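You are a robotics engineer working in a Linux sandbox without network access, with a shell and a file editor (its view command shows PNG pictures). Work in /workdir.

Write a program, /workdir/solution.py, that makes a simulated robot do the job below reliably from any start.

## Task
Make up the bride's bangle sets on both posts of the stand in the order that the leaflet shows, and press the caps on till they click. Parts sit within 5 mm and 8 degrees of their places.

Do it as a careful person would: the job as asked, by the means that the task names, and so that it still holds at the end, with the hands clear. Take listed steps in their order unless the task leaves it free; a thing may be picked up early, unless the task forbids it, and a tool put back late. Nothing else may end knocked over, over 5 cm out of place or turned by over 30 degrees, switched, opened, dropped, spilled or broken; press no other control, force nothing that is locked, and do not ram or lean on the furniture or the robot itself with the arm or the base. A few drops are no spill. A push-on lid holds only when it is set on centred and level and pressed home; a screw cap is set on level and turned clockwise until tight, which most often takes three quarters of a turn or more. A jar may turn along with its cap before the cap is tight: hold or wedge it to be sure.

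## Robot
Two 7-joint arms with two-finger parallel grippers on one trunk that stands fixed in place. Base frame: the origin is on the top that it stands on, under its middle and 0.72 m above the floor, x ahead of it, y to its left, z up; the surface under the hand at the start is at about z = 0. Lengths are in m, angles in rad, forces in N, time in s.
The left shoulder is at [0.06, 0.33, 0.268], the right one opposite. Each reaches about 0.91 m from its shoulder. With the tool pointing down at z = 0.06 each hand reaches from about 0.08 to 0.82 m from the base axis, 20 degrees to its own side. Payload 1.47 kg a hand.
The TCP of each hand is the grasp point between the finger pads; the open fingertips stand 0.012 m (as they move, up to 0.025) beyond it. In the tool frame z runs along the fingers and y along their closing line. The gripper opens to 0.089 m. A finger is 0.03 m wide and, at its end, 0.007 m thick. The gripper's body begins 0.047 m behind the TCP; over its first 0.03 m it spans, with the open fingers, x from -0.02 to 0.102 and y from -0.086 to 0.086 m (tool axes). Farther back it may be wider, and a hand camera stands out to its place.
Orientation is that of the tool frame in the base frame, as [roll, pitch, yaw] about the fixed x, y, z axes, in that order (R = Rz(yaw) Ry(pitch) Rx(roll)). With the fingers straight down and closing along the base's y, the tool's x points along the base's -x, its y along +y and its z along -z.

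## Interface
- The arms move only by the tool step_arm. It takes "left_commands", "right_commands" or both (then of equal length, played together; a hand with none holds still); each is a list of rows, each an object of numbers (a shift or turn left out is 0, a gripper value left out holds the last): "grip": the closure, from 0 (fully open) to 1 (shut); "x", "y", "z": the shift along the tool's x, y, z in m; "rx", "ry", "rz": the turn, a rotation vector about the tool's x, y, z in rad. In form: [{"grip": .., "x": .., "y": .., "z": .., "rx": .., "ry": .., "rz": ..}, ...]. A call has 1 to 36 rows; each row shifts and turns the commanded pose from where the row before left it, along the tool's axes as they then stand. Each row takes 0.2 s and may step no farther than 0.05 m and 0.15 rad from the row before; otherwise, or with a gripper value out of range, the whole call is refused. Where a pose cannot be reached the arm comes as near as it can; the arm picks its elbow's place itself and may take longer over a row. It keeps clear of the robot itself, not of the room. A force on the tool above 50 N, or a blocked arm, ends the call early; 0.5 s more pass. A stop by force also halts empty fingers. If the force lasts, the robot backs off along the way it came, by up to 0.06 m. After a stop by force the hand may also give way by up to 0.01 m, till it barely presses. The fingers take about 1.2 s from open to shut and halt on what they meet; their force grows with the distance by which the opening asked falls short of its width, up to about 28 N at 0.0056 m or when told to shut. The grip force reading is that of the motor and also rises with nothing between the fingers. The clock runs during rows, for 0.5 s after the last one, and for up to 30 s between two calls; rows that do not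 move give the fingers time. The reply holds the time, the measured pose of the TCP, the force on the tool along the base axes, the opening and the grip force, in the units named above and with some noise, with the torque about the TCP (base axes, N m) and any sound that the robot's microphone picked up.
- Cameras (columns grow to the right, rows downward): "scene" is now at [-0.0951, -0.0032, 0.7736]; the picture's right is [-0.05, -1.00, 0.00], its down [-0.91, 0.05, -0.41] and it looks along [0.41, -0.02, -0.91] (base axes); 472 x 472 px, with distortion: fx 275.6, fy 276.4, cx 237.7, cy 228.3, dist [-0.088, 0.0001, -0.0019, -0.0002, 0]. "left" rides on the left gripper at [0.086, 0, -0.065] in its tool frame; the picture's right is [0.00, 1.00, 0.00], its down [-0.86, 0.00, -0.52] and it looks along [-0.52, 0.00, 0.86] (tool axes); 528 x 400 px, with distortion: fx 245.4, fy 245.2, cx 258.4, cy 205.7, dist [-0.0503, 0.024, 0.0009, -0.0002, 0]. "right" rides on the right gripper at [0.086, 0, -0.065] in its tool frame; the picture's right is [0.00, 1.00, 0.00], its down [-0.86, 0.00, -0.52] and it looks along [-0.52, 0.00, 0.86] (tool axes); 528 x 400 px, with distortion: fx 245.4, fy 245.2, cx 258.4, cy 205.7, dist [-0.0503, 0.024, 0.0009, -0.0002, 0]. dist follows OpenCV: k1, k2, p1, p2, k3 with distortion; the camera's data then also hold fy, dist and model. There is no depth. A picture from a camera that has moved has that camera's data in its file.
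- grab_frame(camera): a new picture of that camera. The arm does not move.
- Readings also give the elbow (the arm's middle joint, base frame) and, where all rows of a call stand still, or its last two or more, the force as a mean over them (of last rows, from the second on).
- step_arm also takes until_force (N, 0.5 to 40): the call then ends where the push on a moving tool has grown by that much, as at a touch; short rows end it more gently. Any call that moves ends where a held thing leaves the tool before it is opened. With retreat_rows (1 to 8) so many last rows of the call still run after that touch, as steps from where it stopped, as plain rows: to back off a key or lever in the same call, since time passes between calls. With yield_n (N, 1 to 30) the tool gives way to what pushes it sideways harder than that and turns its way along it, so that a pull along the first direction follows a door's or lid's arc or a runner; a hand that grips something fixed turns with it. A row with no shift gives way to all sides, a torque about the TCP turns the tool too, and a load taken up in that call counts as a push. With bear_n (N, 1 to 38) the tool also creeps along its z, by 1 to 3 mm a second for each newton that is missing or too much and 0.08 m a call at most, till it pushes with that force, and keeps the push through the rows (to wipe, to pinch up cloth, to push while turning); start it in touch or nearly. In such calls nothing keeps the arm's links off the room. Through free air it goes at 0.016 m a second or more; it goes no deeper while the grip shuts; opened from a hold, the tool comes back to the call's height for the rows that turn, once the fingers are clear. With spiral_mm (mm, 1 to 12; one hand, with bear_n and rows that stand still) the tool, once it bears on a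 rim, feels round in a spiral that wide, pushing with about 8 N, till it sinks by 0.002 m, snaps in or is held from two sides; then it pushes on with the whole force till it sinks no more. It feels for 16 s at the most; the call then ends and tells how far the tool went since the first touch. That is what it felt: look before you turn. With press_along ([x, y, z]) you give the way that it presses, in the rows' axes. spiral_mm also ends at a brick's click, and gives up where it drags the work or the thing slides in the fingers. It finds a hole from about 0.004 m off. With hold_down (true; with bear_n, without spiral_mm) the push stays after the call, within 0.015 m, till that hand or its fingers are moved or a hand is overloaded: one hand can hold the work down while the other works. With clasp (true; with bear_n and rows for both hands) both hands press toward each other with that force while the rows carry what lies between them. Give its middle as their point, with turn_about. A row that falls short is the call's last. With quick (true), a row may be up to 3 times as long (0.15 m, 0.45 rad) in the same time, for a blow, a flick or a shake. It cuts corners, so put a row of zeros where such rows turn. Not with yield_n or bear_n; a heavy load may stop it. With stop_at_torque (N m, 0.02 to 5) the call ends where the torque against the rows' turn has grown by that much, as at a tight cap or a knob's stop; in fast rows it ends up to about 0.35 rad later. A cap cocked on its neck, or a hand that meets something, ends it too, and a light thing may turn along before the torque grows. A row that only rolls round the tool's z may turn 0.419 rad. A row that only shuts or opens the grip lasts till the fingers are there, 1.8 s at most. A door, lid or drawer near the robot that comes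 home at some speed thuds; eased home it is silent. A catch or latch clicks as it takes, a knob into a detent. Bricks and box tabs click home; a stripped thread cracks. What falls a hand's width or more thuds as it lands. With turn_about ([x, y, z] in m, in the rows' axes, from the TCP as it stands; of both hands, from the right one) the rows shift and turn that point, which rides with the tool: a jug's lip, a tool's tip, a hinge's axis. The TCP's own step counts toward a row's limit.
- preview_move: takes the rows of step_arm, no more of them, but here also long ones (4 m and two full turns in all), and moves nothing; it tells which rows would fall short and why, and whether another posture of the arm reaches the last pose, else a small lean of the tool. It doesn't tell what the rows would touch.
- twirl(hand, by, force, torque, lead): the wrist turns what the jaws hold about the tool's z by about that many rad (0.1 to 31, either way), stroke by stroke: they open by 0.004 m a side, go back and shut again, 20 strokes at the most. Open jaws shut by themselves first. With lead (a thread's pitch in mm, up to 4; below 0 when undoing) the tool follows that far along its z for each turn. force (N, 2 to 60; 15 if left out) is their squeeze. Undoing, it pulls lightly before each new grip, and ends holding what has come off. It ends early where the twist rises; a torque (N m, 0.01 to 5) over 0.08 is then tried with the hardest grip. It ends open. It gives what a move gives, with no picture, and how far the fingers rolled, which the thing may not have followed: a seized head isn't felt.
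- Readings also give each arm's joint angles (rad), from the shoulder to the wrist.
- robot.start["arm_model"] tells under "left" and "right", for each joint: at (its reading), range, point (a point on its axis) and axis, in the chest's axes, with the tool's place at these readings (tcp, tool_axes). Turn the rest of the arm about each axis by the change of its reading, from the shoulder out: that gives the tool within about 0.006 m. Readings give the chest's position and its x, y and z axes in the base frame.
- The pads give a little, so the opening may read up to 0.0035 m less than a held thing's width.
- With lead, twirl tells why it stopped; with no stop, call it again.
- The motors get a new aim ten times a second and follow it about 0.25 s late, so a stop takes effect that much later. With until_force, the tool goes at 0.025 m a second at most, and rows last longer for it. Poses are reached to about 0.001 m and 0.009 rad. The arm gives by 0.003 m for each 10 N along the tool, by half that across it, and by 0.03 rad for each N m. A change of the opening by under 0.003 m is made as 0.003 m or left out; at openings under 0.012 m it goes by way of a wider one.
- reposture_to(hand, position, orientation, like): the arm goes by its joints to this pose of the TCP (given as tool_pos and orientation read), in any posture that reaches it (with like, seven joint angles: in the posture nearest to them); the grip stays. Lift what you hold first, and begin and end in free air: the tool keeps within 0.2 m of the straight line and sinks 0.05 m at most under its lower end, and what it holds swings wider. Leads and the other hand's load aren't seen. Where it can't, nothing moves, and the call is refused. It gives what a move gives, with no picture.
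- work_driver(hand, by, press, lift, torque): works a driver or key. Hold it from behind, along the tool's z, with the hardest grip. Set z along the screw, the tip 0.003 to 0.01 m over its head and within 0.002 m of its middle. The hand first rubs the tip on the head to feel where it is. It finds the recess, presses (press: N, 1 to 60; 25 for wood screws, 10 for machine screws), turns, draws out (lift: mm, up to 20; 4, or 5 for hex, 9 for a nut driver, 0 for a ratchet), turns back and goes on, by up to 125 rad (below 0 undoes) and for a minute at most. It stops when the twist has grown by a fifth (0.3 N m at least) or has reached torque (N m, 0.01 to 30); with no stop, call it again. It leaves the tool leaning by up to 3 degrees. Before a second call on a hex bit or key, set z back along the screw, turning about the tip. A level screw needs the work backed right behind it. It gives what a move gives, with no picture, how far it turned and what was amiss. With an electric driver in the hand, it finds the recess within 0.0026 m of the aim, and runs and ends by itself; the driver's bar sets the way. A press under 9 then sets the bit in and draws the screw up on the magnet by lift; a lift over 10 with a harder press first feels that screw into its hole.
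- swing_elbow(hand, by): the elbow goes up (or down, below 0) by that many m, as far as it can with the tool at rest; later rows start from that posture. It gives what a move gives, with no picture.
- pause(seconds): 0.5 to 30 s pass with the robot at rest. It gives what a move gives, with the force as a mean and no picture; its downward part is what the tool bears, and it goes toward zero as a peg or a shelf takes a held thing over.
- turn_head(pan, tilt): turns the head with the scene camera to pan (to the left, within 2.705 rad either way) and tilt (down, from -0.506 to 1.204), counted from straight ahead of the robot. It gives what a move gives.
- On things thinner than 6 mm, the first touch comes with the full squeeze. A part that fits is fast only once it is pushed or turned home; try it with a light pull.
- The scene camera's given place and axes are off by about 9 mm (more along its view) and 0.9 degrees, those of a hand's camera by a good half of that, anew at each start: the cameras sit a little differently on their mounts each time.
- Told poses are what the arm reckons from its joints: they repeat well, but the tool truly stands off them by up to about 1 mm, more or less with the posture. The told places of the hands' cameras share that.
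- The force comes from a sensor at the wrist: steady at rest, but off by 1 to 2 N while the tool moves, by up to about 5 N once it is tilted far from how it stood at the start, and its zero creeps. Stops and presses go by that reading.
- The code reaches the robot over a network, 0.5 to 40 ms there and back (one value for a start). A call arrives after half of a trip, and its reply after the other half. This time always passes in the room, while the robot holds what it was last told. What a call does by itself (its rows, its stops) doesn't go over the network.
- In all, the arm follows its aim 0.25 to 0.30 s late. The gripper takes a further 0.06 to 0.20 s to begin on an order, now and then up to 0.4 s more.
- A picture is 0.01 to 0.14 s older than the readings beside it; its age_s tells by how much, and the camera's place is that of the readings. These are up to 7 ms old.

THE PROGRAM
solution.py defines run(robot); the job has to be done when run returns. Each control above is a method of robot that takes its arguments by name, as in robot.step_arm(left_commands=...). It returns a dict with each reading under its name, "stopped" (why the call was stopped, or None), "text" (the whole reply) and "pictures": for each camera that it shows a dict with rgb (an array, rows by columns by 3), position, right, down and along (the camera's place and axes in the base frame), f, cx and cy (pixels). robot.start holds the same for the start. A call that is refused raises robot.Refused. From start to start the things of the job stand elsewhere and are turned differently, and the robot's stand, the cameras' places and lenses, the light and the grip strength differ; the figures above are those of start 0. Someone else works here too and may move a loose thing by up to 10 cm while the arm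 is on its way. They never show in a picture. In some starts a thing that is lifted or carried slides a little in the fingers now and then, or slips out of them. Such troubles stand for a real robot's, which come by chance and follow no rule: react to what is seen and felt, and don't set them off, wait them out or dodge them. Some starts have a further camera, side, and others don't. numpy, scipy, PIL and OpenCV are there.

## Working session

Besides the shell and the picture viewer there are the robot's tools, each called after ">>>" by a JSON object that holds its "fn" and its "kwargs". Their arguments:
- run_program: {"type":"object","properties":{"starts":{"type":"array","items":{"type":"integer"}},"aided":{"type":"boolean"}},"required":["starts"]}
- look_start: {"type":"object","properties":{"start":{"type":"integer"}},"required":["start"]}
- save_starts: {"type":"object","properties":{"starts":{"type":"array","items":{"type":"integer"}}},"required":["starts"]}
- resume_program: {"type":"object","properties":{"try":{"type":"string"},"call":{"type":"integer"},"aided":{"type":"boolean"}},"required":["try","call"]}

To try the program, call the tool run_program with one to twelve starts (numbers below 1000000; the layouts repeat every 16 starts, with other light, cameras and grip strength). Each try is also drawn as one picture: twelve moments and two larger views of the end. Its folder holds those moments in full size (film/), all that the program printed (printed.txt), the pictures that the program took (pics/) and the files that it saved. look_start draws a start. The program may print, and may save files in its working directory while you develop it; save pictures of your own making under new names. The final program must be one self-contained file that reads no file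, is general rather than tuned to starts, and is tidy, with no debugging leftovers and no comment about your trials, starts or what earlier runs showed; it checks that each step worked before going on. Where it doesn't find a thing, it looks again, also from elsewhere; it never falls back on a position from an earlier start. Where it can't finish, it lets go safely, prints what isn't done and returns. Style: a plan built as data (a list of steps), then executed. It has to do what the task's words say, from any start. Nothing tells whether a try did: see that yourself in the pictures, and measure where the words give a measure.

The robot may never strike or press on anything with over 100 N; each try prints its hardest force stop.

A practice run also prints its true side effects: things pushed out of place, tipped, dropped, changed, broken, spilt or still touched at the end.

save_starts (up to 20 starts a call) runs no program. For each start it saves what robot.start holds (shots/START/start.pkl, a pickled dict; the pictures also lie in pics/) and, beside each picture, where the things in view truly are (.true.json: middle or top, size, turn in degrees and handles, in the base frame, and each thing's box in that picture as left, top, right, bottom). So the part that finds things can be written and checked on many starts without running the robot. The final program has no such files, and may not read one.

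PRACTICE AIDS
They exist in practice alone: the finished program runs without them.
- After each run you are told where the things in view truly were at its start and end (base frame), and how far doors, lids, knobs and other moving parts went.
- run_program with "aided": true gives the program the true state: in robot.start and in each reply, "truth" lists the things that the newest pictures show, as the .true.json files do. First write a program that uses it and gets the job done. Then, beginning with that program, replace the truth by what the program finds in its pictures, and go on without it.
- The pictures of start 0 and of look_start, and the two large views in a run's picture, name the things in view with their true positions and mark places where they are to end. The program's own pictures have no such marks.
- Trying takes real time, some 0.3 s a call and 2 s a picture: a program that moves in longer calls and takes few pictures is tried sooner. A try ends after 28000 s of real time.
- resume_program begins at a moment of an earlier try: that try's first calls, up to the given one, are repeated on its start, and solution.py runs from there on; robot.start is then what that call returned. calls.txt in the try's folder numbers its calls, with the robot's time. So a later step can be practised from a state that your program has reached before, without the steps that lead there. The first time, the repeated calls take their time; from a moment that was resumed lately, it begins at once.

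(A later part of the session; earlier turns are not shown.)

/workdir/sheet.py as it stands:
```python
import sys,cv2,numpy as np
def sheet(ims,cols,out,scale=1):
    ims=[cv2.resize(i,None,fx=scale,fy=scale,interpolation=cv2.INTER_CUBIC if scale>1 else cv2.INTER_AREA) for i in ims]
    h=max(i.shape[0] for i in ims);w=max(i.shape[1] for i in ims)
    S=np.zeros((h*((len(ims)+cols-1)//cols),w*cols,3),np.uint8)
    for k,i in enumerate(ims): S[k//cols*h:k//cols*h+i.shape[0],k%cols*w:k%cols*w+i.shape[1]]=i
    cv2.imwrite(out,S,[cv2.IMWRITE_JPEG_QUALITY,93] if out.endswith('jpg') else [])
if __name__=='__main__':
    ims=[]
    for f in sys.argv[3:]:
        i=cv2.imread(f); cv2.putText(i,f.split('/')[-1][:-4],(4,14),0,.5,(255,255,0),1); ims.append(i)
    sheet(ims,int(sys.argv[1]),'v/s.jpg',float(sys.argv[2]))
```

```bash
cd /workdir && cat src/c_see.py
```

```text
# ---------------------------------------------------------------- pictures

class View:
    """One picture with its camera. mount corrects the camera's place: a shift and a turn in its own axes."""

    def __init__(self, picture, mount=np.zeros(6)):
        self.rgb = np.asarray(picture["rgb"], np.float32)
        self.focal = np.array([picture["f"], picture.get("fy", picture["f"])])
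        self.centre = np.array([picture["cx"], picture["cy"]])
        self.lens = np.array(picture.get("dist", np.zeros(5)), float)
        axes = np.transpose([picture["right"], picture["down"], picture["along"]])
        self.told = np.array(picture["position"]), Rotation.from_matrix(axes).as_matrix()
        self.edge_fields = {}
        self.remount(mount)

    def remount(self, mount):
        position, axes = self.told
        self.eye, self.axes = position + axes @ mount[:3], axes @ spin(mount[3:])
        return self

    def project(self, points):
        """Pixels of points; those out of the lens's field land far outside the picture."""
        local = (points - self.eye) @ self.axes
        depth = np.maximum(local[..., 2], 1e-3)
        x, y = np.clip(local[..., 0] / depth, -9, 9), np.clip(local[..., 1] / depth, -9, 9)
        k1, k2, p1, p2, k3 = self.lens
        r2 = np.minimum(x * x + y * y, 2.5)
        scale = 1 + r2 * (k1 + r2 * (k2 + r2 * k3)) + 2 * (p1 * y + p2 * x)
        return np.stack([x * scale + p2 * r2, y * scale + p1 * r2], -1) * self.focal + self.centre

    def frames(self, points, border=3):
        pixels = self.project(points)
        return ((pixels > border) & (pixels < np.array(self.rgb.shape[1::-1]) - 1 - border)).all(-1)

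    def colours(self, points):
        return read_pixels(self.rgb, self.project(points))

    def white(self):
        """The tone of the brighter half of the picture, which is mostly bench top."""
        shades = tones(self.rgb[::4, ::4])
        return np.median(shades[shades[..., 0] >= np.median(shades[..., 0])], 0)

    def edge_match(self, points, tangents, blur):
        """How well the picture's edges run through the points along the tangents, from -1 to 1."""
        if blur not in self.edge_fields:
            self.edge_fields[blur] = edge_field(self.rgb, blur)
        pixels = self.project(points)
        dx, dy = np.moveaxis(self.project(points + 1e-3 * tangents) - pixels, -1, 0)
        edges = read_pixels(self.edge_fields[blur], pixels)
        return (edges[..., 0] * (dy * dy - dx * dx) - edges[..., 1] * 2 * dx * dy) / (dx * dx + dy * dy + 1e-9)


def read_pixels(image, pixels):
    flat = pixels.reshape(-1, 2).astype(np.float32)
    rows = np.resize(flat, (len(flat) // 1024 + 1, 1024, 2))
    values = cv2.remap(image, rows, None, cv2.INTER_LINEAR).reshape(-1, image.shape[2])
    return values[:len(flat)].reshape(pixels.shape[:-1] + image.shape[2:])


def tones(rgb):
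    """Lightness, redness and yellowness on a log scale, where light and colour cast only add a constant."""
    r, g, b = np.moveaxis(np.log(rgb + 8), -1, 0)
    return np.stack([(r + g + b) / 3, r - g, g - b], -1)


def edge_field(rgb, blur, faint=0.06):
    """Edges as the cosine and sine of twice their normal's angle, scaled from 0 (none) to 1 (strong)."""
    smooth = cv2.GaussianBlur(rgb, (0, 0), blur)
    gx, gy = (cv2.Scharr(smooth, -1, 1 - i, i, scale=1 / 32) for i in (0, 1))
    xx, xy, yy = (gx * gx).mean(2), (gx * gy).mean(2), (gy * gy).mean(2)
    strength = np.sqrt(xx + yy) + 1e-6
    floor = faint * (cv2.GaussianBlur(rgb.mean(2), (0, 0), 6) + 30) / np.hypot(blur, 1)
    return np.dstack([xx - yy, 2 * xy]).astype(np.float32) / (strength * (strength + floor))[..., None].astype(np.float32)


def grid(*axes):
    return np.stack(np.meshgrid(*axes, indexing="ij"), -1)


def climb(score, start, spans, steps, rounds=5, tries=3):
    """The best place within the spans round start: a grid search, then ever finer steps from its peaks."""
    steps = np.array(steps, float)
    places = start + grid(*(step * np.arange(-round(span / step), round(span / step) + 1)
                            for span, step in zip(spans, steps)))
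    flat = places.reshape(-1, len(steps))
    scores = np.concatenate([score(flat[i:i + 1000], True) for i in range(0, len(flat), 1000)])
    peaks = np.flatnonzero(scores == ndimage.maximum_filter(scores.reshape(places.shape[:-1]), 3).ravel())
    around = grid(*[(0, -1, 1)] * len(steps)).reshape(-1, len(steps)) * steps
    best = flat[peaks[np.argsort(-scores[peaks])[:tries]]]
    for turn in range(1, rounds + 1):
        near = best[:, None] + around * 0.6 ** turn
        scores = score(near.reshape(-1, len(steps)), False).reshape(near.shape[:2])
        best = near[np.arange(len(best)), scores.argmax(1)]
    return best[scores.max(1).argmax()], scores.max()


# ---------------------------------------------------------------- round things

GOOD_MATCH = 0.35
OUTER, INNER, WHOLE = 1, -1, 0      # where a rim shows: on the wall that faces out or in, or all round


def rims(kind):
    """The circular edges of a thing as (radius, height above its foot, where it shows)."""
    if kind == "post":
        return ((PIN_RADIUS, PIN_TOP, WHOLE), (PIN_RADIUS, POST_TOP, OUTER),
                (CROWN_RADIUS, POST_TOP, WHOLE), (POST_RADIUS, POST_SHOULDER, WHOLE))
    if kind == "cap":
        return (CAP_RADIUS, CAP_RIM, INNER), (CAP_RADIUS, CAP_RIM / 2, OUTER), (KNOB_CROWN, HEIGHT[kind], INNER)
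    return ((BANGLE_OUTER, HEIGHT[kind], WHOLE), (BANGLE_INNER, HEIGHT[kind], WHOLE),
            (BANGLE_OUTER, 0, OUTER), (BANGLE_INNER, 0, INNER))


def spokes(axis, count=48):
    """Directions all round an axis that stands roughly upright."""
    angles = np.arange(count)[:, None] * 2 * np.pi / count
    across = unit(np.cross((0.0, 1.0, 0.0), axis))[..., None, :]
    return np.cos(angles) * across + np.sin(angles) * np.cross(axis[..., None, :], across)


def rim_match(view, kind, feet, axes, blur):
    """How well the picture's edges fit a round thing, for a batch of its poses."""
    out = spokes(axes)
    tangents = np.cross(axes[..., None, :], out)
    total = count = 0
    for radius, height, side in rims(kind):
        points = (feet + height * axes)[:, None] + radius * out
        facing = (unit(view.eye - points) * out).sum(-1)
        weight = np.clip(0.5 + 10 * side * facing, 0, 1) if side else np.ones_like(facing)
        total, count = total + (weight * view.edge_match(points, tangents, blur)).sum(1), count + weight.sum(1)
    return total / count


def fit_upright(view, kind, foot, span):
    """Where a round thing stands near foot, at that height, and how well it fits there."""
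    def score(places, coarse):
        return rim_match(view, kind, np.insert(places, 2, foot[2], 1), UP, 1.2 if coarse else 0.7)

    step = 1.6 * norm(foot + UP * rims(kind)[0][1] - view.eye) / view.focal[0]
    place, match = climb(score, foot[:2], (span, span), (step, step))
    return at_height(place, foot[2]), match


def is_purple(shades):
    light, red, yellow = np.moveaxis(shades, -1, 0)
    return (light < -0.3) & (red - 1.5 * yellow > 0.28) & (yellow < 0.1) & (red > 0.13) & (red < 0.9)


def stack_height(view, foot):
    """How high the bangles reach on a post: the level below which its near side is no longer purple."""
    out = spokes(UP)
    out = out[out[:, :2] @ unit((view.eye - foot)[:2]) > 0.7]
    levels = np.arange(POST_SHOULDER, PLATE_TOP - 0.005, -0.001)
    crown = circle_tone(view, at_height(foot, POST_TOP), 0.017)
    shades = tones(view.colours(foot + POST_RADIUS * out + levels[:, None, None] * UP)) - crown
    bare = (shades[..., 1] < 0.25) & (shades[..., 2] < 0.3) & (shades[..., 0] < 1.0)
    return levels[np.cumsum(bare.mean(1) - 0.6).argmax()]


def spot_posts(view):
    """Rough places of the posts, from right to left, and how well purple patches fill their outlines."""
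    purple = is_purple(tones(cv2.GaussianBlur(view.rgb, (0, 0), 1)) - view.white())
    purple = ndimage.binary_fill_holes(ndimage.binary_opening(purple, iterations=2)).astype(np.float32)[..., None]
    feet = grid(np.arange(-0.1, 0.65, 0.005), np.arange(-1.1, 1.1, 0.005), 0.0).reshape(-1, 3)
    middle = (PLATE_TOP + POST_TOP) / 2 * UP
    feet = feet[read_pixels(purple, view.project(feet + middle))[:, 0] > 0.5]
    out = spokes(UP, 16)
    facing = unit((view.eye - feet)[:, :2]) @ out[:, :2].T
    outline = POST_RADIUS * out - np.clip(facing / 0.3, -1, 1)[..., None] * (POST_TOP - PLATE_TOP) / 2 * UP
    within, without = (read_pixels(purple, view.project(feet[:, None] + middle + scale * outline)).mean((1, 2))
                       for scale in (0.7, 1.35))
    best = np.argsort(without - within)[:1000]
    feet, fill = feet[best], (within - without)[best]
    apart = feet - feet[:, None]
    pairs = np.minimum(fill, fill[:, None]) * (np.abs(norm(apart) - POST_SPACING) < 0.009) * (apart[..., 1] > 0)
    if not pairs.size:
        return 0.0, None
    return pairs.max(), feet[list(np.unravel_index(pairs.argmax(), pairs.shape))]


def calibrate(views, posts):
    """The mount of a hand camera and the places of the posts, from views of the stand from all round."""
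    mount = np.zeros(6)
    for span in (0.02, 0.003):
        sightings = []
        for view in views:
            for post, guess in enumerate(posts):
                foot, match = fit_upright(view.remount(mount), "post", guess, span)
                if match > GOOD_MATCH:
                    sightings.append((view, post, view.project(foot + UP * PIN_TOP)))
        if len(sightings) < 7:
            raise Trouble("the posts were not seen from enough sides")

        def errors(x):
            pins = np.insert(x[6:].reshape(2, 2), 2, PIN_TOP, 1)
            off = [view.remount(x[:6]).project(pins[post]) - pixel for view, post, pixel in sightings]
            spacing = (norm(pins[1] - pins[0]) - POST_SPACING) / 0.0005
            return np.concatenate(off + [x[:3] / 0.008, x[3:6] / 0.012, [spacing]])

        x = least_squares(errors, np.append(mount, posts[:, :2]), loss="soft_l1", x_scale=0.001).x
        mount, posts = x[:6], np.insert(x[6:].reshape(2, 2), 2, 0, 1)
    return mount, posts


def fit_held(view, kind, tool, hold):
    """How a part sits in the fingers, near where it sat, and how well it fits there."""
    def score(holds, coarse):
        tipped = np.minimum(np.abs(holds[:, 3] - hold[3]), 0.1)
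        return rim_match(view, kind, *held_pose(tool, holds), 1.5 if coarse else 0.8) - 0.4 * tipped

    return climb(score, hold, (0.012, 0, 0.007, 0.3), (0.001, 0.001, 0.001, 0.05), rounds=7, tries=5)


def held_pose(tool, hold):
    """Foot and axis of a held part; a hold is its foot in the tool frame and the lean that sets it level."""
    position, axes = tool
    return position + hold[..., :3] @ axes.T, -(axes @ rot(1, -hold[..., 3]))[..., 2]


def name_colour(shades, plain):
    """The kind of bangle that has these tones; plain is the most colour that pearl may show."""
    colours = shades[:, 1:]
    red, yellow = np.median(colours[norm(colours) >= np.quantile(norm(colours), 0.6)], 0)
    if red < -0.04:
        return "green"
    if np.hypot(red, yellow) < plain:
        return "pearl"
    return "gold" if yellow > 0.6 * red else "red"


def bangle_colour(view, foot, axis, white):
    """The kind of a bangle, by its top and by the walls that face the camera."""
    out = spokes(axis)
    facing = (out @ (view.eye - foot) > BANGLE_OUTER)[:, None]
    walls = np.where(facing, BANGLE_OUTER, BANGLE_INNER) * out + 0.007 * axis
    top = (BANGLE_OUTER + BANGLE_INNER) / 2 * out + 0.012 * axis
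    return name_colour(tones(view.colours(foot + np.vstack([walls, top[::2]]))) - white, 0.38)


def circle_tone(view, middle, radius):
    return np.median(tones(view.colours(middle + radius * spokes(UP))), 0)


def identify(view, spot):
    """The part that lies at a round spot, or None."""
    ground = circle_tone(view, spot, 0.046)
    light, red, _ = circle_tone(view, spot + CAP_RIM * UP, 0.013) - ground
    kind = "cap" if light < -0.5 and red > 0.27 else "pearl"
    foot, match = fit_upright(view, kind, spot, 0.007)
    if kind != "cap":
        kind = bangle_colour(view, foot, UP, ground)
        foot, match = fit_upright(view, kind, spot, 0.007)
    glare = unit(view.eye - foot)[2] > 0.975
    return Part(kind, foot, norm(view.eye - foot) + glare) if match > 0.42 else None


def round_spots(view, z):
    """Places where the picture, seen from straight above, has edges that run round like a part's."""
    pitch = 0.00125
    along = np.arange(-0.42, 0.42, pitch)
    plan = grid(view.eye[0] + along, view.eye[1] + along, z + 0.008)[:, :, 0]
    edges = edge_field(view.colours(plan), 1.0) * view.frames(plan)[..., None]
    y, x = np.moveaxis(pitch * grid(np.arange(-28, 29), np.arange(-28, 29)), -1, 0)
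    band = np.abs(np.hypot(x, y) - 0.030) < 0.0035
    angle = 2 * np.arctan2(y, x)
    votes = sum(cv2.filter2D(edges[..., i], -1, band * wave(angle) / band.sum())
                for i, wave in enumerate((np.cos, np.sin)))
    peaks = (votes == ndimage.maximum_filter(votes, 31)) & (votes > 0.25)
    return plan[peaks] - 0.008 * UP


# ---------------------------------------------------------------- the leaflet

# Places on the card, from 0 to 1; boxes are (left, top, right, bottom).
FIRST_ICON, PANEL_SIZE = (0.234, 0.134), (0.24, 0.29)
CARD_AND_PLAN = ((0, 0, 1, 1), (0.56, 0.734, 0.92, 0.966))
UPPER_PANELS = ((0.26, 0.10, 0.50, 0.39), (0.50, 0.10, 0.74, 0.39), (0.74, 0.10, 0.98, 0.39))


def on_leaflet(poses, marks):
    """Base-frame points of marks (right, down; from 0 to 1) on the leaflet, for a batch of (x, y, yaw)."""
    rise = (1 - marks[..., 1]) * LEAFLET_HEIGHT
    local = np.stack([rise * np.tan(LEAFLET_LEAN), (0.5 - marks[..., 0]) * LEAFLET_WIDTH, rise], -1)
    return local @ rot(2, -poses[..., 2]) + (poses * (1, 1, 0))[..., None, :]


def fit_leaflet(view, guess, spans, boxes):
    """The leaflet's pose near a guess, from the edges of some boxes on it, and how well they fit."""
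    corners = np.array([[(left, top), (right, top), (right, bottom), (left, bottom)]
                        for left, top, right, bottom in boxes])
    sides = np.roll(corners, 1, 1) - corners
    shares = np.linspace(0.06, 0.94, 9)[:, None, None, None]
    marks, onward = ((corners + share * sides).reshape(-1, 2) for share in (shares, shares + 0.01))

    def score(poses, coarse):
        points = on_leaflet(poses, marks)
        return view.edge_match(points, unit(on_leaflet(poses, onward) - points), 3.0 if coarse else 1.2).mean(1)

    return climb(score, guess, spans, (0.006, 0.006, 0.03), rounds=7, tries=6)


def read_order(view, pose):
    """The bangles from the lowest up, by the colour of the icons in the leaflet's panels 2 to 7."""
    patch = grid(*[np.linspace(-0.022, 0.022, 15)] * 2).reshape(-1, 2)
    order = []
    for panel in range(1, 7):
        middle = np.add(FIRST_ICON, np.multiply(PANEL_SIZE, (panel % 4, panel // 4)))
        icon, paper = (tones(view.colours(on_leaflet(pose, middle + patch - (left, 0)))) for left in (0, 0.1))
        order.append(name_colour(icon - np.median(paper, 0), 0.17))
    return order
```

```bash
cd /workdir && cat src/d_rig.py; cat exp/dev.py; cat mk.sh ed.py ds.py
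```

```text
# ---------------------------------------------------------------- what is known of the bench

@dataclass(eq=False)
class Part:
    kind: str
    foot: np.ndarray                # middle of its underside
    doubt: float = 0.0              # how poor the view was that told its kind
    failures: int = 0


class Bench:
    """The stand, the leaflet and the loose parts as last seen, and the room that is left to the arms."""

    # The arms stay in a bay round the stand, and above whatever stands on the next bench.
    BEHIND, TO_THE_RIGHT, TO_THE_LEFT = 0.44, 0.585, 0.53

    def __init__(self):
        self.middle = None          # where the stand was first seen
        self.posts = None           # the two posts' axes on the bench top
        self.leaflet = None         # (x, y, yaw) of the middle of its lower edge
        self.parts = []
        self.stacks = ([], [])

    def stand_pose(self):
        along = self.posts[1] - self.posts[0]
        return self.posts.mean(0), np.arctan2(-along[0], along[1])

    def stack_top(self, post):
        return PLATE_TOP + sum(HEIGHT[kind] for kind in self.stacks[post] if kind != "cap")

    def gap(self, points, but_part=None, but_post=None):
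        """Distance from the points to the room and the things in it, but for the one worked on."""
        if self.middle is None:
            return points[..., 2] - LEAFLET_HEIGHT
        local = points - self.middle
        gaps = [self.BEHIND - local[..., 0], local[..., 1] + self.TO_THE_RIGHT,
                box_gap(local, np.array([0, self.TO_THE_LEFT + 1, 0]), (1, 1, 0.085)),
                box_gap(local, np.array([0.5, self.TO_THE_LEFT + 1.09, 0]), (0.3, 1, 0.27)),
                self.leaflet_gap(points), self.stand_gap(points, but_post)]
        low = points[..., 2] < 0.1
        parts_gap = np.ones(low.shape)
        for part in self.parts:
            if part is not but_part:
                gap = column_gap(points[low], part.foot, BANGLE_OUTER, part.foot[2] + HEIGHT[part.kind])
                parts_gap[low] = np.minimum(parts_gap[low], gap + 0.01)
        return np.min(gaps + [parts_gap], 0)

    def stand_gap(self, points, but_post=None):
        middle, yaw = self.stand_pose()
        return np.min([box_gap(points, middle, (*PLATE_HALF, PLATE_TOP), yaw)]
                      + [column_gap(points, foot, BANGLE_OUTER, 0.125 if "cap" in self.stacks[post] else 0.11)
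                         for post, foot in enumerate(self.posts) if post != but_post], 0)

    def leaflet_gap(self, points):
        """The leaflet is a card on a prop. Until it is found, all the back of the bay counts as leaflet."""
        found = self.leaflet is not None
        pose = self.leaflet if found else self.middle + (0.19, 0, 0)
        x, y, z = np.moveaxis((points - at_height(pose, 0)) @ rot(2, pose[2]), -1, 0)
        return np.max([np.abs(y) - (LEAFLET_WIDTH / 2 if found else 0.5), z - LEAFLET_HEIGHT,
                       z * np.sin(LEAFLET_LEAN) - x * np.cos(LEAFLET_LEAN)], 0) - 0.005

    def cells(self, pitch):
        """Points all over the bay's bench top."""
        x, y, _ = self.middle
        return grid(np.arange(-0.04, x + self.BEHIND - 0.02, pitch),
                    np.arange(y - self.TO_THE_RIGHT + 0.02, y + self.TO_THE_LEFT + 0.06, pitch), 0.0).reshape(-1, 3)

    def note(self, seen, overlooked):
        """Take in the parts that a picture shows; forget those that it would show, had they stayed."""
        for part in seen:
            known = min(self.parts, key=lambda other: norm(other.foot - part.foot), default=None)
            if known is None or norm(known.foot - part.foot) > 0.03:
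                self.parts.append(part)
                continue
            if part.doubt < known.doubt + 0.03 or norm(known.foot - part.foot) > 0.008:
                known.kind, known.doubt = part.kind, part.doubt
            known.foot = part.foot
            overlooked = [other for other in overlooked if other is not known]
        self.parts = [part for part in self.parts if part not in overlooked]


# ---------------------------------------------------------------- moving the robot

FULL_OPENING = 0.089


class Rig:
    """The robot's controls, put in terms of poses in the base frame and of clear routes."""

    def __init__(self, robot, bench):
        self.robot, self.bench, self.state = robot, bench, robot.start
        self.arms = {hand: Arm(robot.start, hand) for hand in HANDS}
        self.feet = [at_height(arm.shoulder, 0) for arm in self.arms.values()]
        self.loaded = dict.fromkeys(HANDS, False)
        self.mounts = {}            # of the hand cameras that are calibrated
        self.heard = []

    def call(self, control, **arguments):
        """Run one control; returns why it was stopped, or None."""
        try:
            self.state = getattr(self.robot, control)(**arguments)
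        except self.robot.Refused as refusal:
            raise Trouble(f"{control} was refused: {refusal}") from None
        if self.state.get("heard"):
            self.heard.append(str(self.state["heard"]))
        return self.state["stopped"]

    def pose(self, hand):
        return (np.array(self.state[f"{hand}_tool_pos"]),
                Rotation.from_euler("xyz", self.state[f"{hand}_orientation"]).as_matrix())

    def joints(self, hand):
        return np.array(self.state[f"{hand}_joint angles"])

    def opening(self, hand):
        return self.state[f"{hand}_grip_width"]

    def force(self, hand):
        return np.array(self.state.get(f"{hand}_mean force", self.state[f"{hand}_force"]))

    def rows(self, hand, rows, **options):
        return self.call("step_arm", **{f"{hand}_commands": rows}, **options)

    def grip(self, hand, opening):
        return self.rows(hand, [{"grip": float(np.clip(1 - opening / FULL_OPENING, 0, 1))}, {}])

    def move(self, hand, position, axes=None, step=0.03, rest=0, **options):
        """Go straight to a pose, then stand still for some rows; returns why it was stopped, or None."""
        start, R = self.pose(hand)
        turn = np.zeros(3) if axes is None else Rotation.from_matrix(R.T @ axes).as_rotvec()
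        count = int(np.clip(np.ceil(max(norm(position - start) / step, norm(turn) / 0.1)), 1, 36 - rest))
        rows = []
        for _ in range(count):
            values = np.concatenate([R.T @ (position - start), turn]) / count
            rows.append(dict(zip(("x", "y", "z", "rx", "ry", "rz"), values.tolist())))
            R = R @ spin(turn / count)
        return self.rows(hand, rows + [{}] * rest, **options)

    def move_freely(self, hand, position, axes=None, **options):
        """A straight move that has to arrive."""
        stopped = self.move(hand, position, axes, **options)
        if not stopped and norm(self.pose(hand)[0] - position) > 0.004:
            stopped = self.move(hand, position, axes, **options)
        if stopped or norm(self.pose(hand)[0] - position) > 0.004:
            raise Trouble(stopped or "the arm fell short")

    def rise(self, hand, z=0.165):
        """Go straight up to at least that height."""
        position = self.pose(hand)[0]
        if position[2] < z:
            self.move_freely(hand, at_height(position, z))

    def space(self, hand, opening=None, loaded=None, alone=False, **worked_on):
        """The space that an arm moves in; alone leaves the other arm out of it."""
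        opening = self.opening(hand) if opening is None else opening
        gripper = tool_balls(opening, self.loaded[hand] if loaded is None else loaded)
        other = other_hand(hand)
        centres, radii, link = self.arms[other].balls(self.joints(other)[None], tool_balls(FULL_OPENING, False))
        counted = np.arange(len(link)) < 3 if alone else link > 0
        return Space(self.arms[hand], self.joints(hand), self.feet, gripper,
                     lambda points: self.bench.gap(points, **worked_on), (centres[0, counted], radii[counted]))

    def travel(self, hand, goal):
        """Take the arm through free air to a posture."""
        route = self.space(hand).route(self.joints(hand), goal)
        if route is None:
            raise Trouble(f"no clear route for the {hand} arm")
        for posture in route:
            self.reposture(hand, posture)

    def reposture(self, hand, posture, splits=2):
        """Go straight by the joints; a way that the robot refuses is tried again in halves."""
        frames = self.arms[hand].frames(posture[None])
        (position,), (axes,) = frames[-1]
        try:
            stopped = self.call("reposture_to", hand=hand, position=position.tolist(), like=posture.tolist(),
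                                orientation=Rotation.from_matrix(axes).as_euler("xyz").tolist())
        except Trouble:
            if not splits:
                raise
            self.reposture(hand, (self.joints(hand) + posture) / 2, splits - 1)
            return self.reposture(hand, posture, splits - 1)
        reached = self.arms[hand].frames(self.joints(hand)[None])
        if stopped or max(norm(a[0] - b[0])[0] for a, b in zip(frames, reached)) > 0.04:
            raise Trouble(stopped or f"the {hand} arm took another posture")

    def reach(self, hand, track):
        """Go to where a track of postures begins, with the other arm out of its way."""
        self.make_room(hand, track)
        self.travel(hand, track[0])
        self.rows(hand, [{}])

    def best_way(self, hands, positions, axes, extra_cost=0.0):
        """The easiest (hand, pose index, postures) to one of the tool poses; None if all are out of reach."""
        extra_cost = extra_cost + np.zeros(len(axes))
        ways = [(cost, hand, index, track) for hand in hands
                for cost, index, track in self.space(hand, alone=True).approaches(positions, axes, extra_cost)[:1]]
        return min(ways, key=lambda way: way[0])[1:] if ways else None

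    def make_room(self, hand, postures):
        """Park the other arm, if need be, away from these postures and from the way through them."""
        corners = np.vstack([self.joints(hand), postures])
        sweep = np.vstack([np.linspace(a, b, 2 + int(np.abs(b - a).max() / 0.3))
                           for a, b in zip(corners, corners[1:])])
        gripper = tool_balls(FULL_OPENING, False)
        centres, radii, _ = self.arms[hand].balls(sweep, gripper)
        swept = centres.reshape(-1, 3), np.tile(radii, len(sweep))
        other = other_hand(hand)
        arm, space = self.arms[other], self.space(other)

        def room_left(posture):
            centres, radii, _ = arm.balls(posture[None], gripper)
            return min(balls_gap(centres[0, 3:], radii[3:], *swept), 0.15)

        now = room_left(self.joints(other))
        if now > 0.07:
            return
        headings, reaches = (grid.ravel() for grid in np.meshgrid(np.arange(-1.6, 1.7, 0.4), (0.24, 0.36)))
        positions = at_height(arm.shoulder, 0.38) + rot(2, headings)[:, :, 0] * reaches[:, None]
        parks = space.approaches(positions, tool_down(headings), 0.3 * np.abs(headings))
        for _, _, (posture,) in sorted(parks, key=lambda park: park[0] - 60 * room_left(park[2][0]))[:4]:
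            if room_left(posture) > now + 0.005 and space.route(self.joints(other), posture):
                return self.travel(other, posture)

    def look(self, camera):
        picture = self.robot.grab_frame(camera=camera)["pictures"][camera]
        return View(picture, self.mounts.get(camera, np.zeros(6)))

    def unblocked(self, eye, points, spare=0.0):
        """Whether parts at the points can be seen from the eye: steeply enough and past all that stands fixed."""
        shares = np.linspace(0, 0.7, 15)[:, None]
        rays = points + shares[..., None] * (eye - points)
        gaps = np.min([self.bench.stand_gap(rays), self.bench.leaflet_gap(rays), fixture_gap(rays, self.feet)], 0)
        steep = norm((eye - points)[:, :2]) + 2 * spare < min(1.2 * eye[2], 0.38)
        return steep & (gaps > (0.012 + spare) * (1 - shares)).all(0)

    def in_sight(self, view, points, spare=0.0):
        """Whether parts at the points show whole, with some room to spare, in a picture just taken."""
        outlines = points[:, None] + (0.035 + spare) * spokes(UP, 8)
        clear = self.unblocked(view.eye, points, spare) & view.frames(outlines).all(1)
        rays, lengths = unit(points - view.eye), norm(points - view.eye)[:, None]
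        for hand, arm in self.arms.items():
            (centres,), radii, _ = arm.balls(self.joints(hand)[None], tool_balls(self.opening(hand), False))
            along = rays @ (centres - view.eye).T
            aside = np.sqrt(np.maximum(norm(centres - view.eye) ** 2 - along ** 2, 0))
            clear &= ((along < 0.04) | (aside > radii + (0.02 + spare) * along / lengths)).all(1)
        return clear


def other_hand(hand):
    return HANDS[1 - HANDS.index(hand)]




# ======== development wrapper
import pickle as _pk,time as _tm,traceback as _tb,builtins as _bi
np.set_printoptions(precision=4,suppress=True,linewidth=200)
_shots=[];_J=[];_t0=_tm.time();_f=[]
def _log(*a):
    _bi.print('%6.1f %4.0f'%(_J[0].state['time_s'] if _J else 0,_tm.time()-_t0),*a,file=_f[0],flush=True)
def print(*a): _log('PRINT',*a); _bi.print(*[str(x)[:170] for x in a])
def _wrap(owner,name,fmt):
    g=owner if isinstance(owner,dict) else None; f=g[name] if g else getattr(owner,name)
    def w(*a,**k):
        r=f(*a,**k); s=fmt(r,*a,**k)
        if s is not None: _log(name,*s)
        return r
    if g: g[name]=w
    else: setattr(owner,name,w)
def _look(self,camera):
    r=self.robot.grab_frame(camera=camera);p=dict(r['pictures'][camera]);who=[f.name for f in _tb.extract_stack()[:-1] if f.name!='w'][-3:]
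    v=View(p,self.mounts.get(camera,np.zeros(6)));p.pop('rgb');b=self.bench
    _shots.append(dict(tag=who,hand=camera,pic=p,truth=r.get('truth'),mount=self.mounts.get(camera),posts=b.posts,leaflet=b.leaflet,stacks=[list(s) for s in b.stacks],state={k:v for k,v in self.state.items() if k not in('pictures','truth','text')}));_log('look',len(_shots)-1,camera,who[-2:]);return v
Rig.look=_look
G=globals()
_wrap(Rig,'__init__',lambda r,s,*a:_J.append(s))
_wrap(Rig,'call',lambda r,s,c,**k:(c,r,s.state.get('heard'),[s.force(h) for h in HANDS],[s.opening(h) for h in HANDS],[s.pose(h)[0] for h in HANDS]) if r or s.state.get('heard') else None)
_wrap(Rig,'move',lambda r,s,h,p,*a,**k:(h,'off',((s.pose(h)[0]-p)@s.pose(h)[1]*1e3).round(1),'F',s.force(h)) if 'until_force' in k else None)
_wrap(G,'spot_posts',lambda r,v:(r[0],None if r[1] is None else r[1].mean(0)))
_wrap(G,'calibrate',lambda r,*a:(r[0]*1e3,r[1].ravel()))
_wrap(G,'fit_leaflet',lambda r,*a:r)
_wrap(G,'stack_height',lambda r,*a:('%.3f'%r,[round(_J[0].bench.stack_top(p),3) for p in(0,1)]))
_wrap(G,'fit_held',lambda r,v,k,t,h:(k,'%.2f'%r[1],((r[0]-h)*1e3).round(1)))
_wrap(Scout,'fit_post',lambda r,s,v,p,n,sp:(p,'%.2f'%r[1],r[0][:2],((r[0]-n)*1e3).round(1)[:2]))
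_wrap(Scout,'look_for_parts',lambda r,s,h:(dict(Counter(p.kind for p in s.bench.parts)),len(s.unsearched)))
_wrap(Handler,'choose_grasp',lambda r,s,p,post=None:(p.kind,p.foot,post,r and (r[0].hand,float(r[0].hold[3]),round(float(r[1][0]),1))))
_run=run
def run(robot):
    _f.append(open('log.txt','w'))
    try: _run(robot)
    finally: _pk.dump(_shots,open('shots.pkl','wb'))
#!/bin/sh
if [ "$1" = final ]; then cat src/*.py > solution.py; else cat src/*.py exp/dev.py $1 > solution.py; fi
python3 -c "import solution" && wc -l solution.py
def sub(f,a,b,n=1):
    s=open(f).read(); assert s.count(a)>=1,(f,'missing',a); assert n==0 or s.count(a)==n,(f,s.count(a),a); open(f,'w').write(s.replace(a,b))
def between(f,a,z,b):
    s=open(f).read(); i=s.index(a); j=s.index(z,i) if z else len(s); open(f,'w').write(s[:i]+b+s[j:])
import pickle,glob,numpy as np,cv2
from sheet import sheet
def load(runs=None):
    D={}
    for f in sorted(glob.glob('runs/00[57]_*/shots.pkl')):
        D[f.split('/')[1]]=pickle.load(open(f,'rb'))
    return D
def bgr(s): return np.ascontiguousarray(s['pic']['rgb'][:,:,::-1])
def lib(g):
    exec(compile(''.join(open(f).read() for f in sorted(glob.glob('src/*.py'))),'sol','exec'),g)
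STAND={0:-.015,1:-.015,2:-.015,3:-.015,13:-.015,4:-.115,5:-.115,6:-.115,8:-.115,12:-.115,10:.085,11:.085,14:.085,7:-.615,9:-.515,15:-.465}
def stand(n): l=n%16; return np.array([.225 if l==15 else .275,STAND[l],0])
def num(k): return int(k.split('start')[1])
np.set_printoptions(precision=2,suppress=True,linewidth=170)
def crop(g,view,kind,foot,axis=None,size=260,text='',pad=1.5,draw=True):
    axis=g['UP'] if axis is None else axis
    out=g['spokes'](axis,40); P=[]
    for r,h,side in g['rims'](kind):
        p=foot+h*axis+r*out; f=((view.eye-p)*out).sum(-1)*side>=0; P.append(view.project(p[f]))
    P=np.vstack(P); c=(P.min(0)+P.max(0))/2; w=(P.max(0)-P.min(0)).max()*pad; z=size/w
    M=np.array([[z,0,size/2-c[0]*z],[0,z,size/2-c[1]*z]])
    im=cv2.warpAffine(view.rgb[:,:,::-1].astype(np.uint8),M,(size,size),flags=cv2.INTER_CUBIC)
    if draw:
      for p in P: cv2.circle(im,tuple(np.round((M[:,:2]@p+M[:,2])*16).astype(int).tolist()),12,(255,255,0),-1,cv2.LINE_AA,4)
    cv2.putText(im,text,(2,12),0,.42,(0,0,0),3);cv2.putText(im,text,(2,12),0,.42,(255,255,255),1); return im
def load2(run):
    S=pickle.load(open(f'runs/{run}/shots.pkl','rb')); F=[f for f in sorted(glob.glob(f'runs/{run}/pics/*.png'),key=lambda f:int(f.split('/')[-1].split('_')[0])) if not f.split('/')[-1].startswith('000')]
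    assert len(F)==len(S),(len(F),len(S))
    for s,f in zip(S,F): s['pic']['rgb']=cv2.imread(f)[:,:,::-1]; s['file']=f
    return S
```

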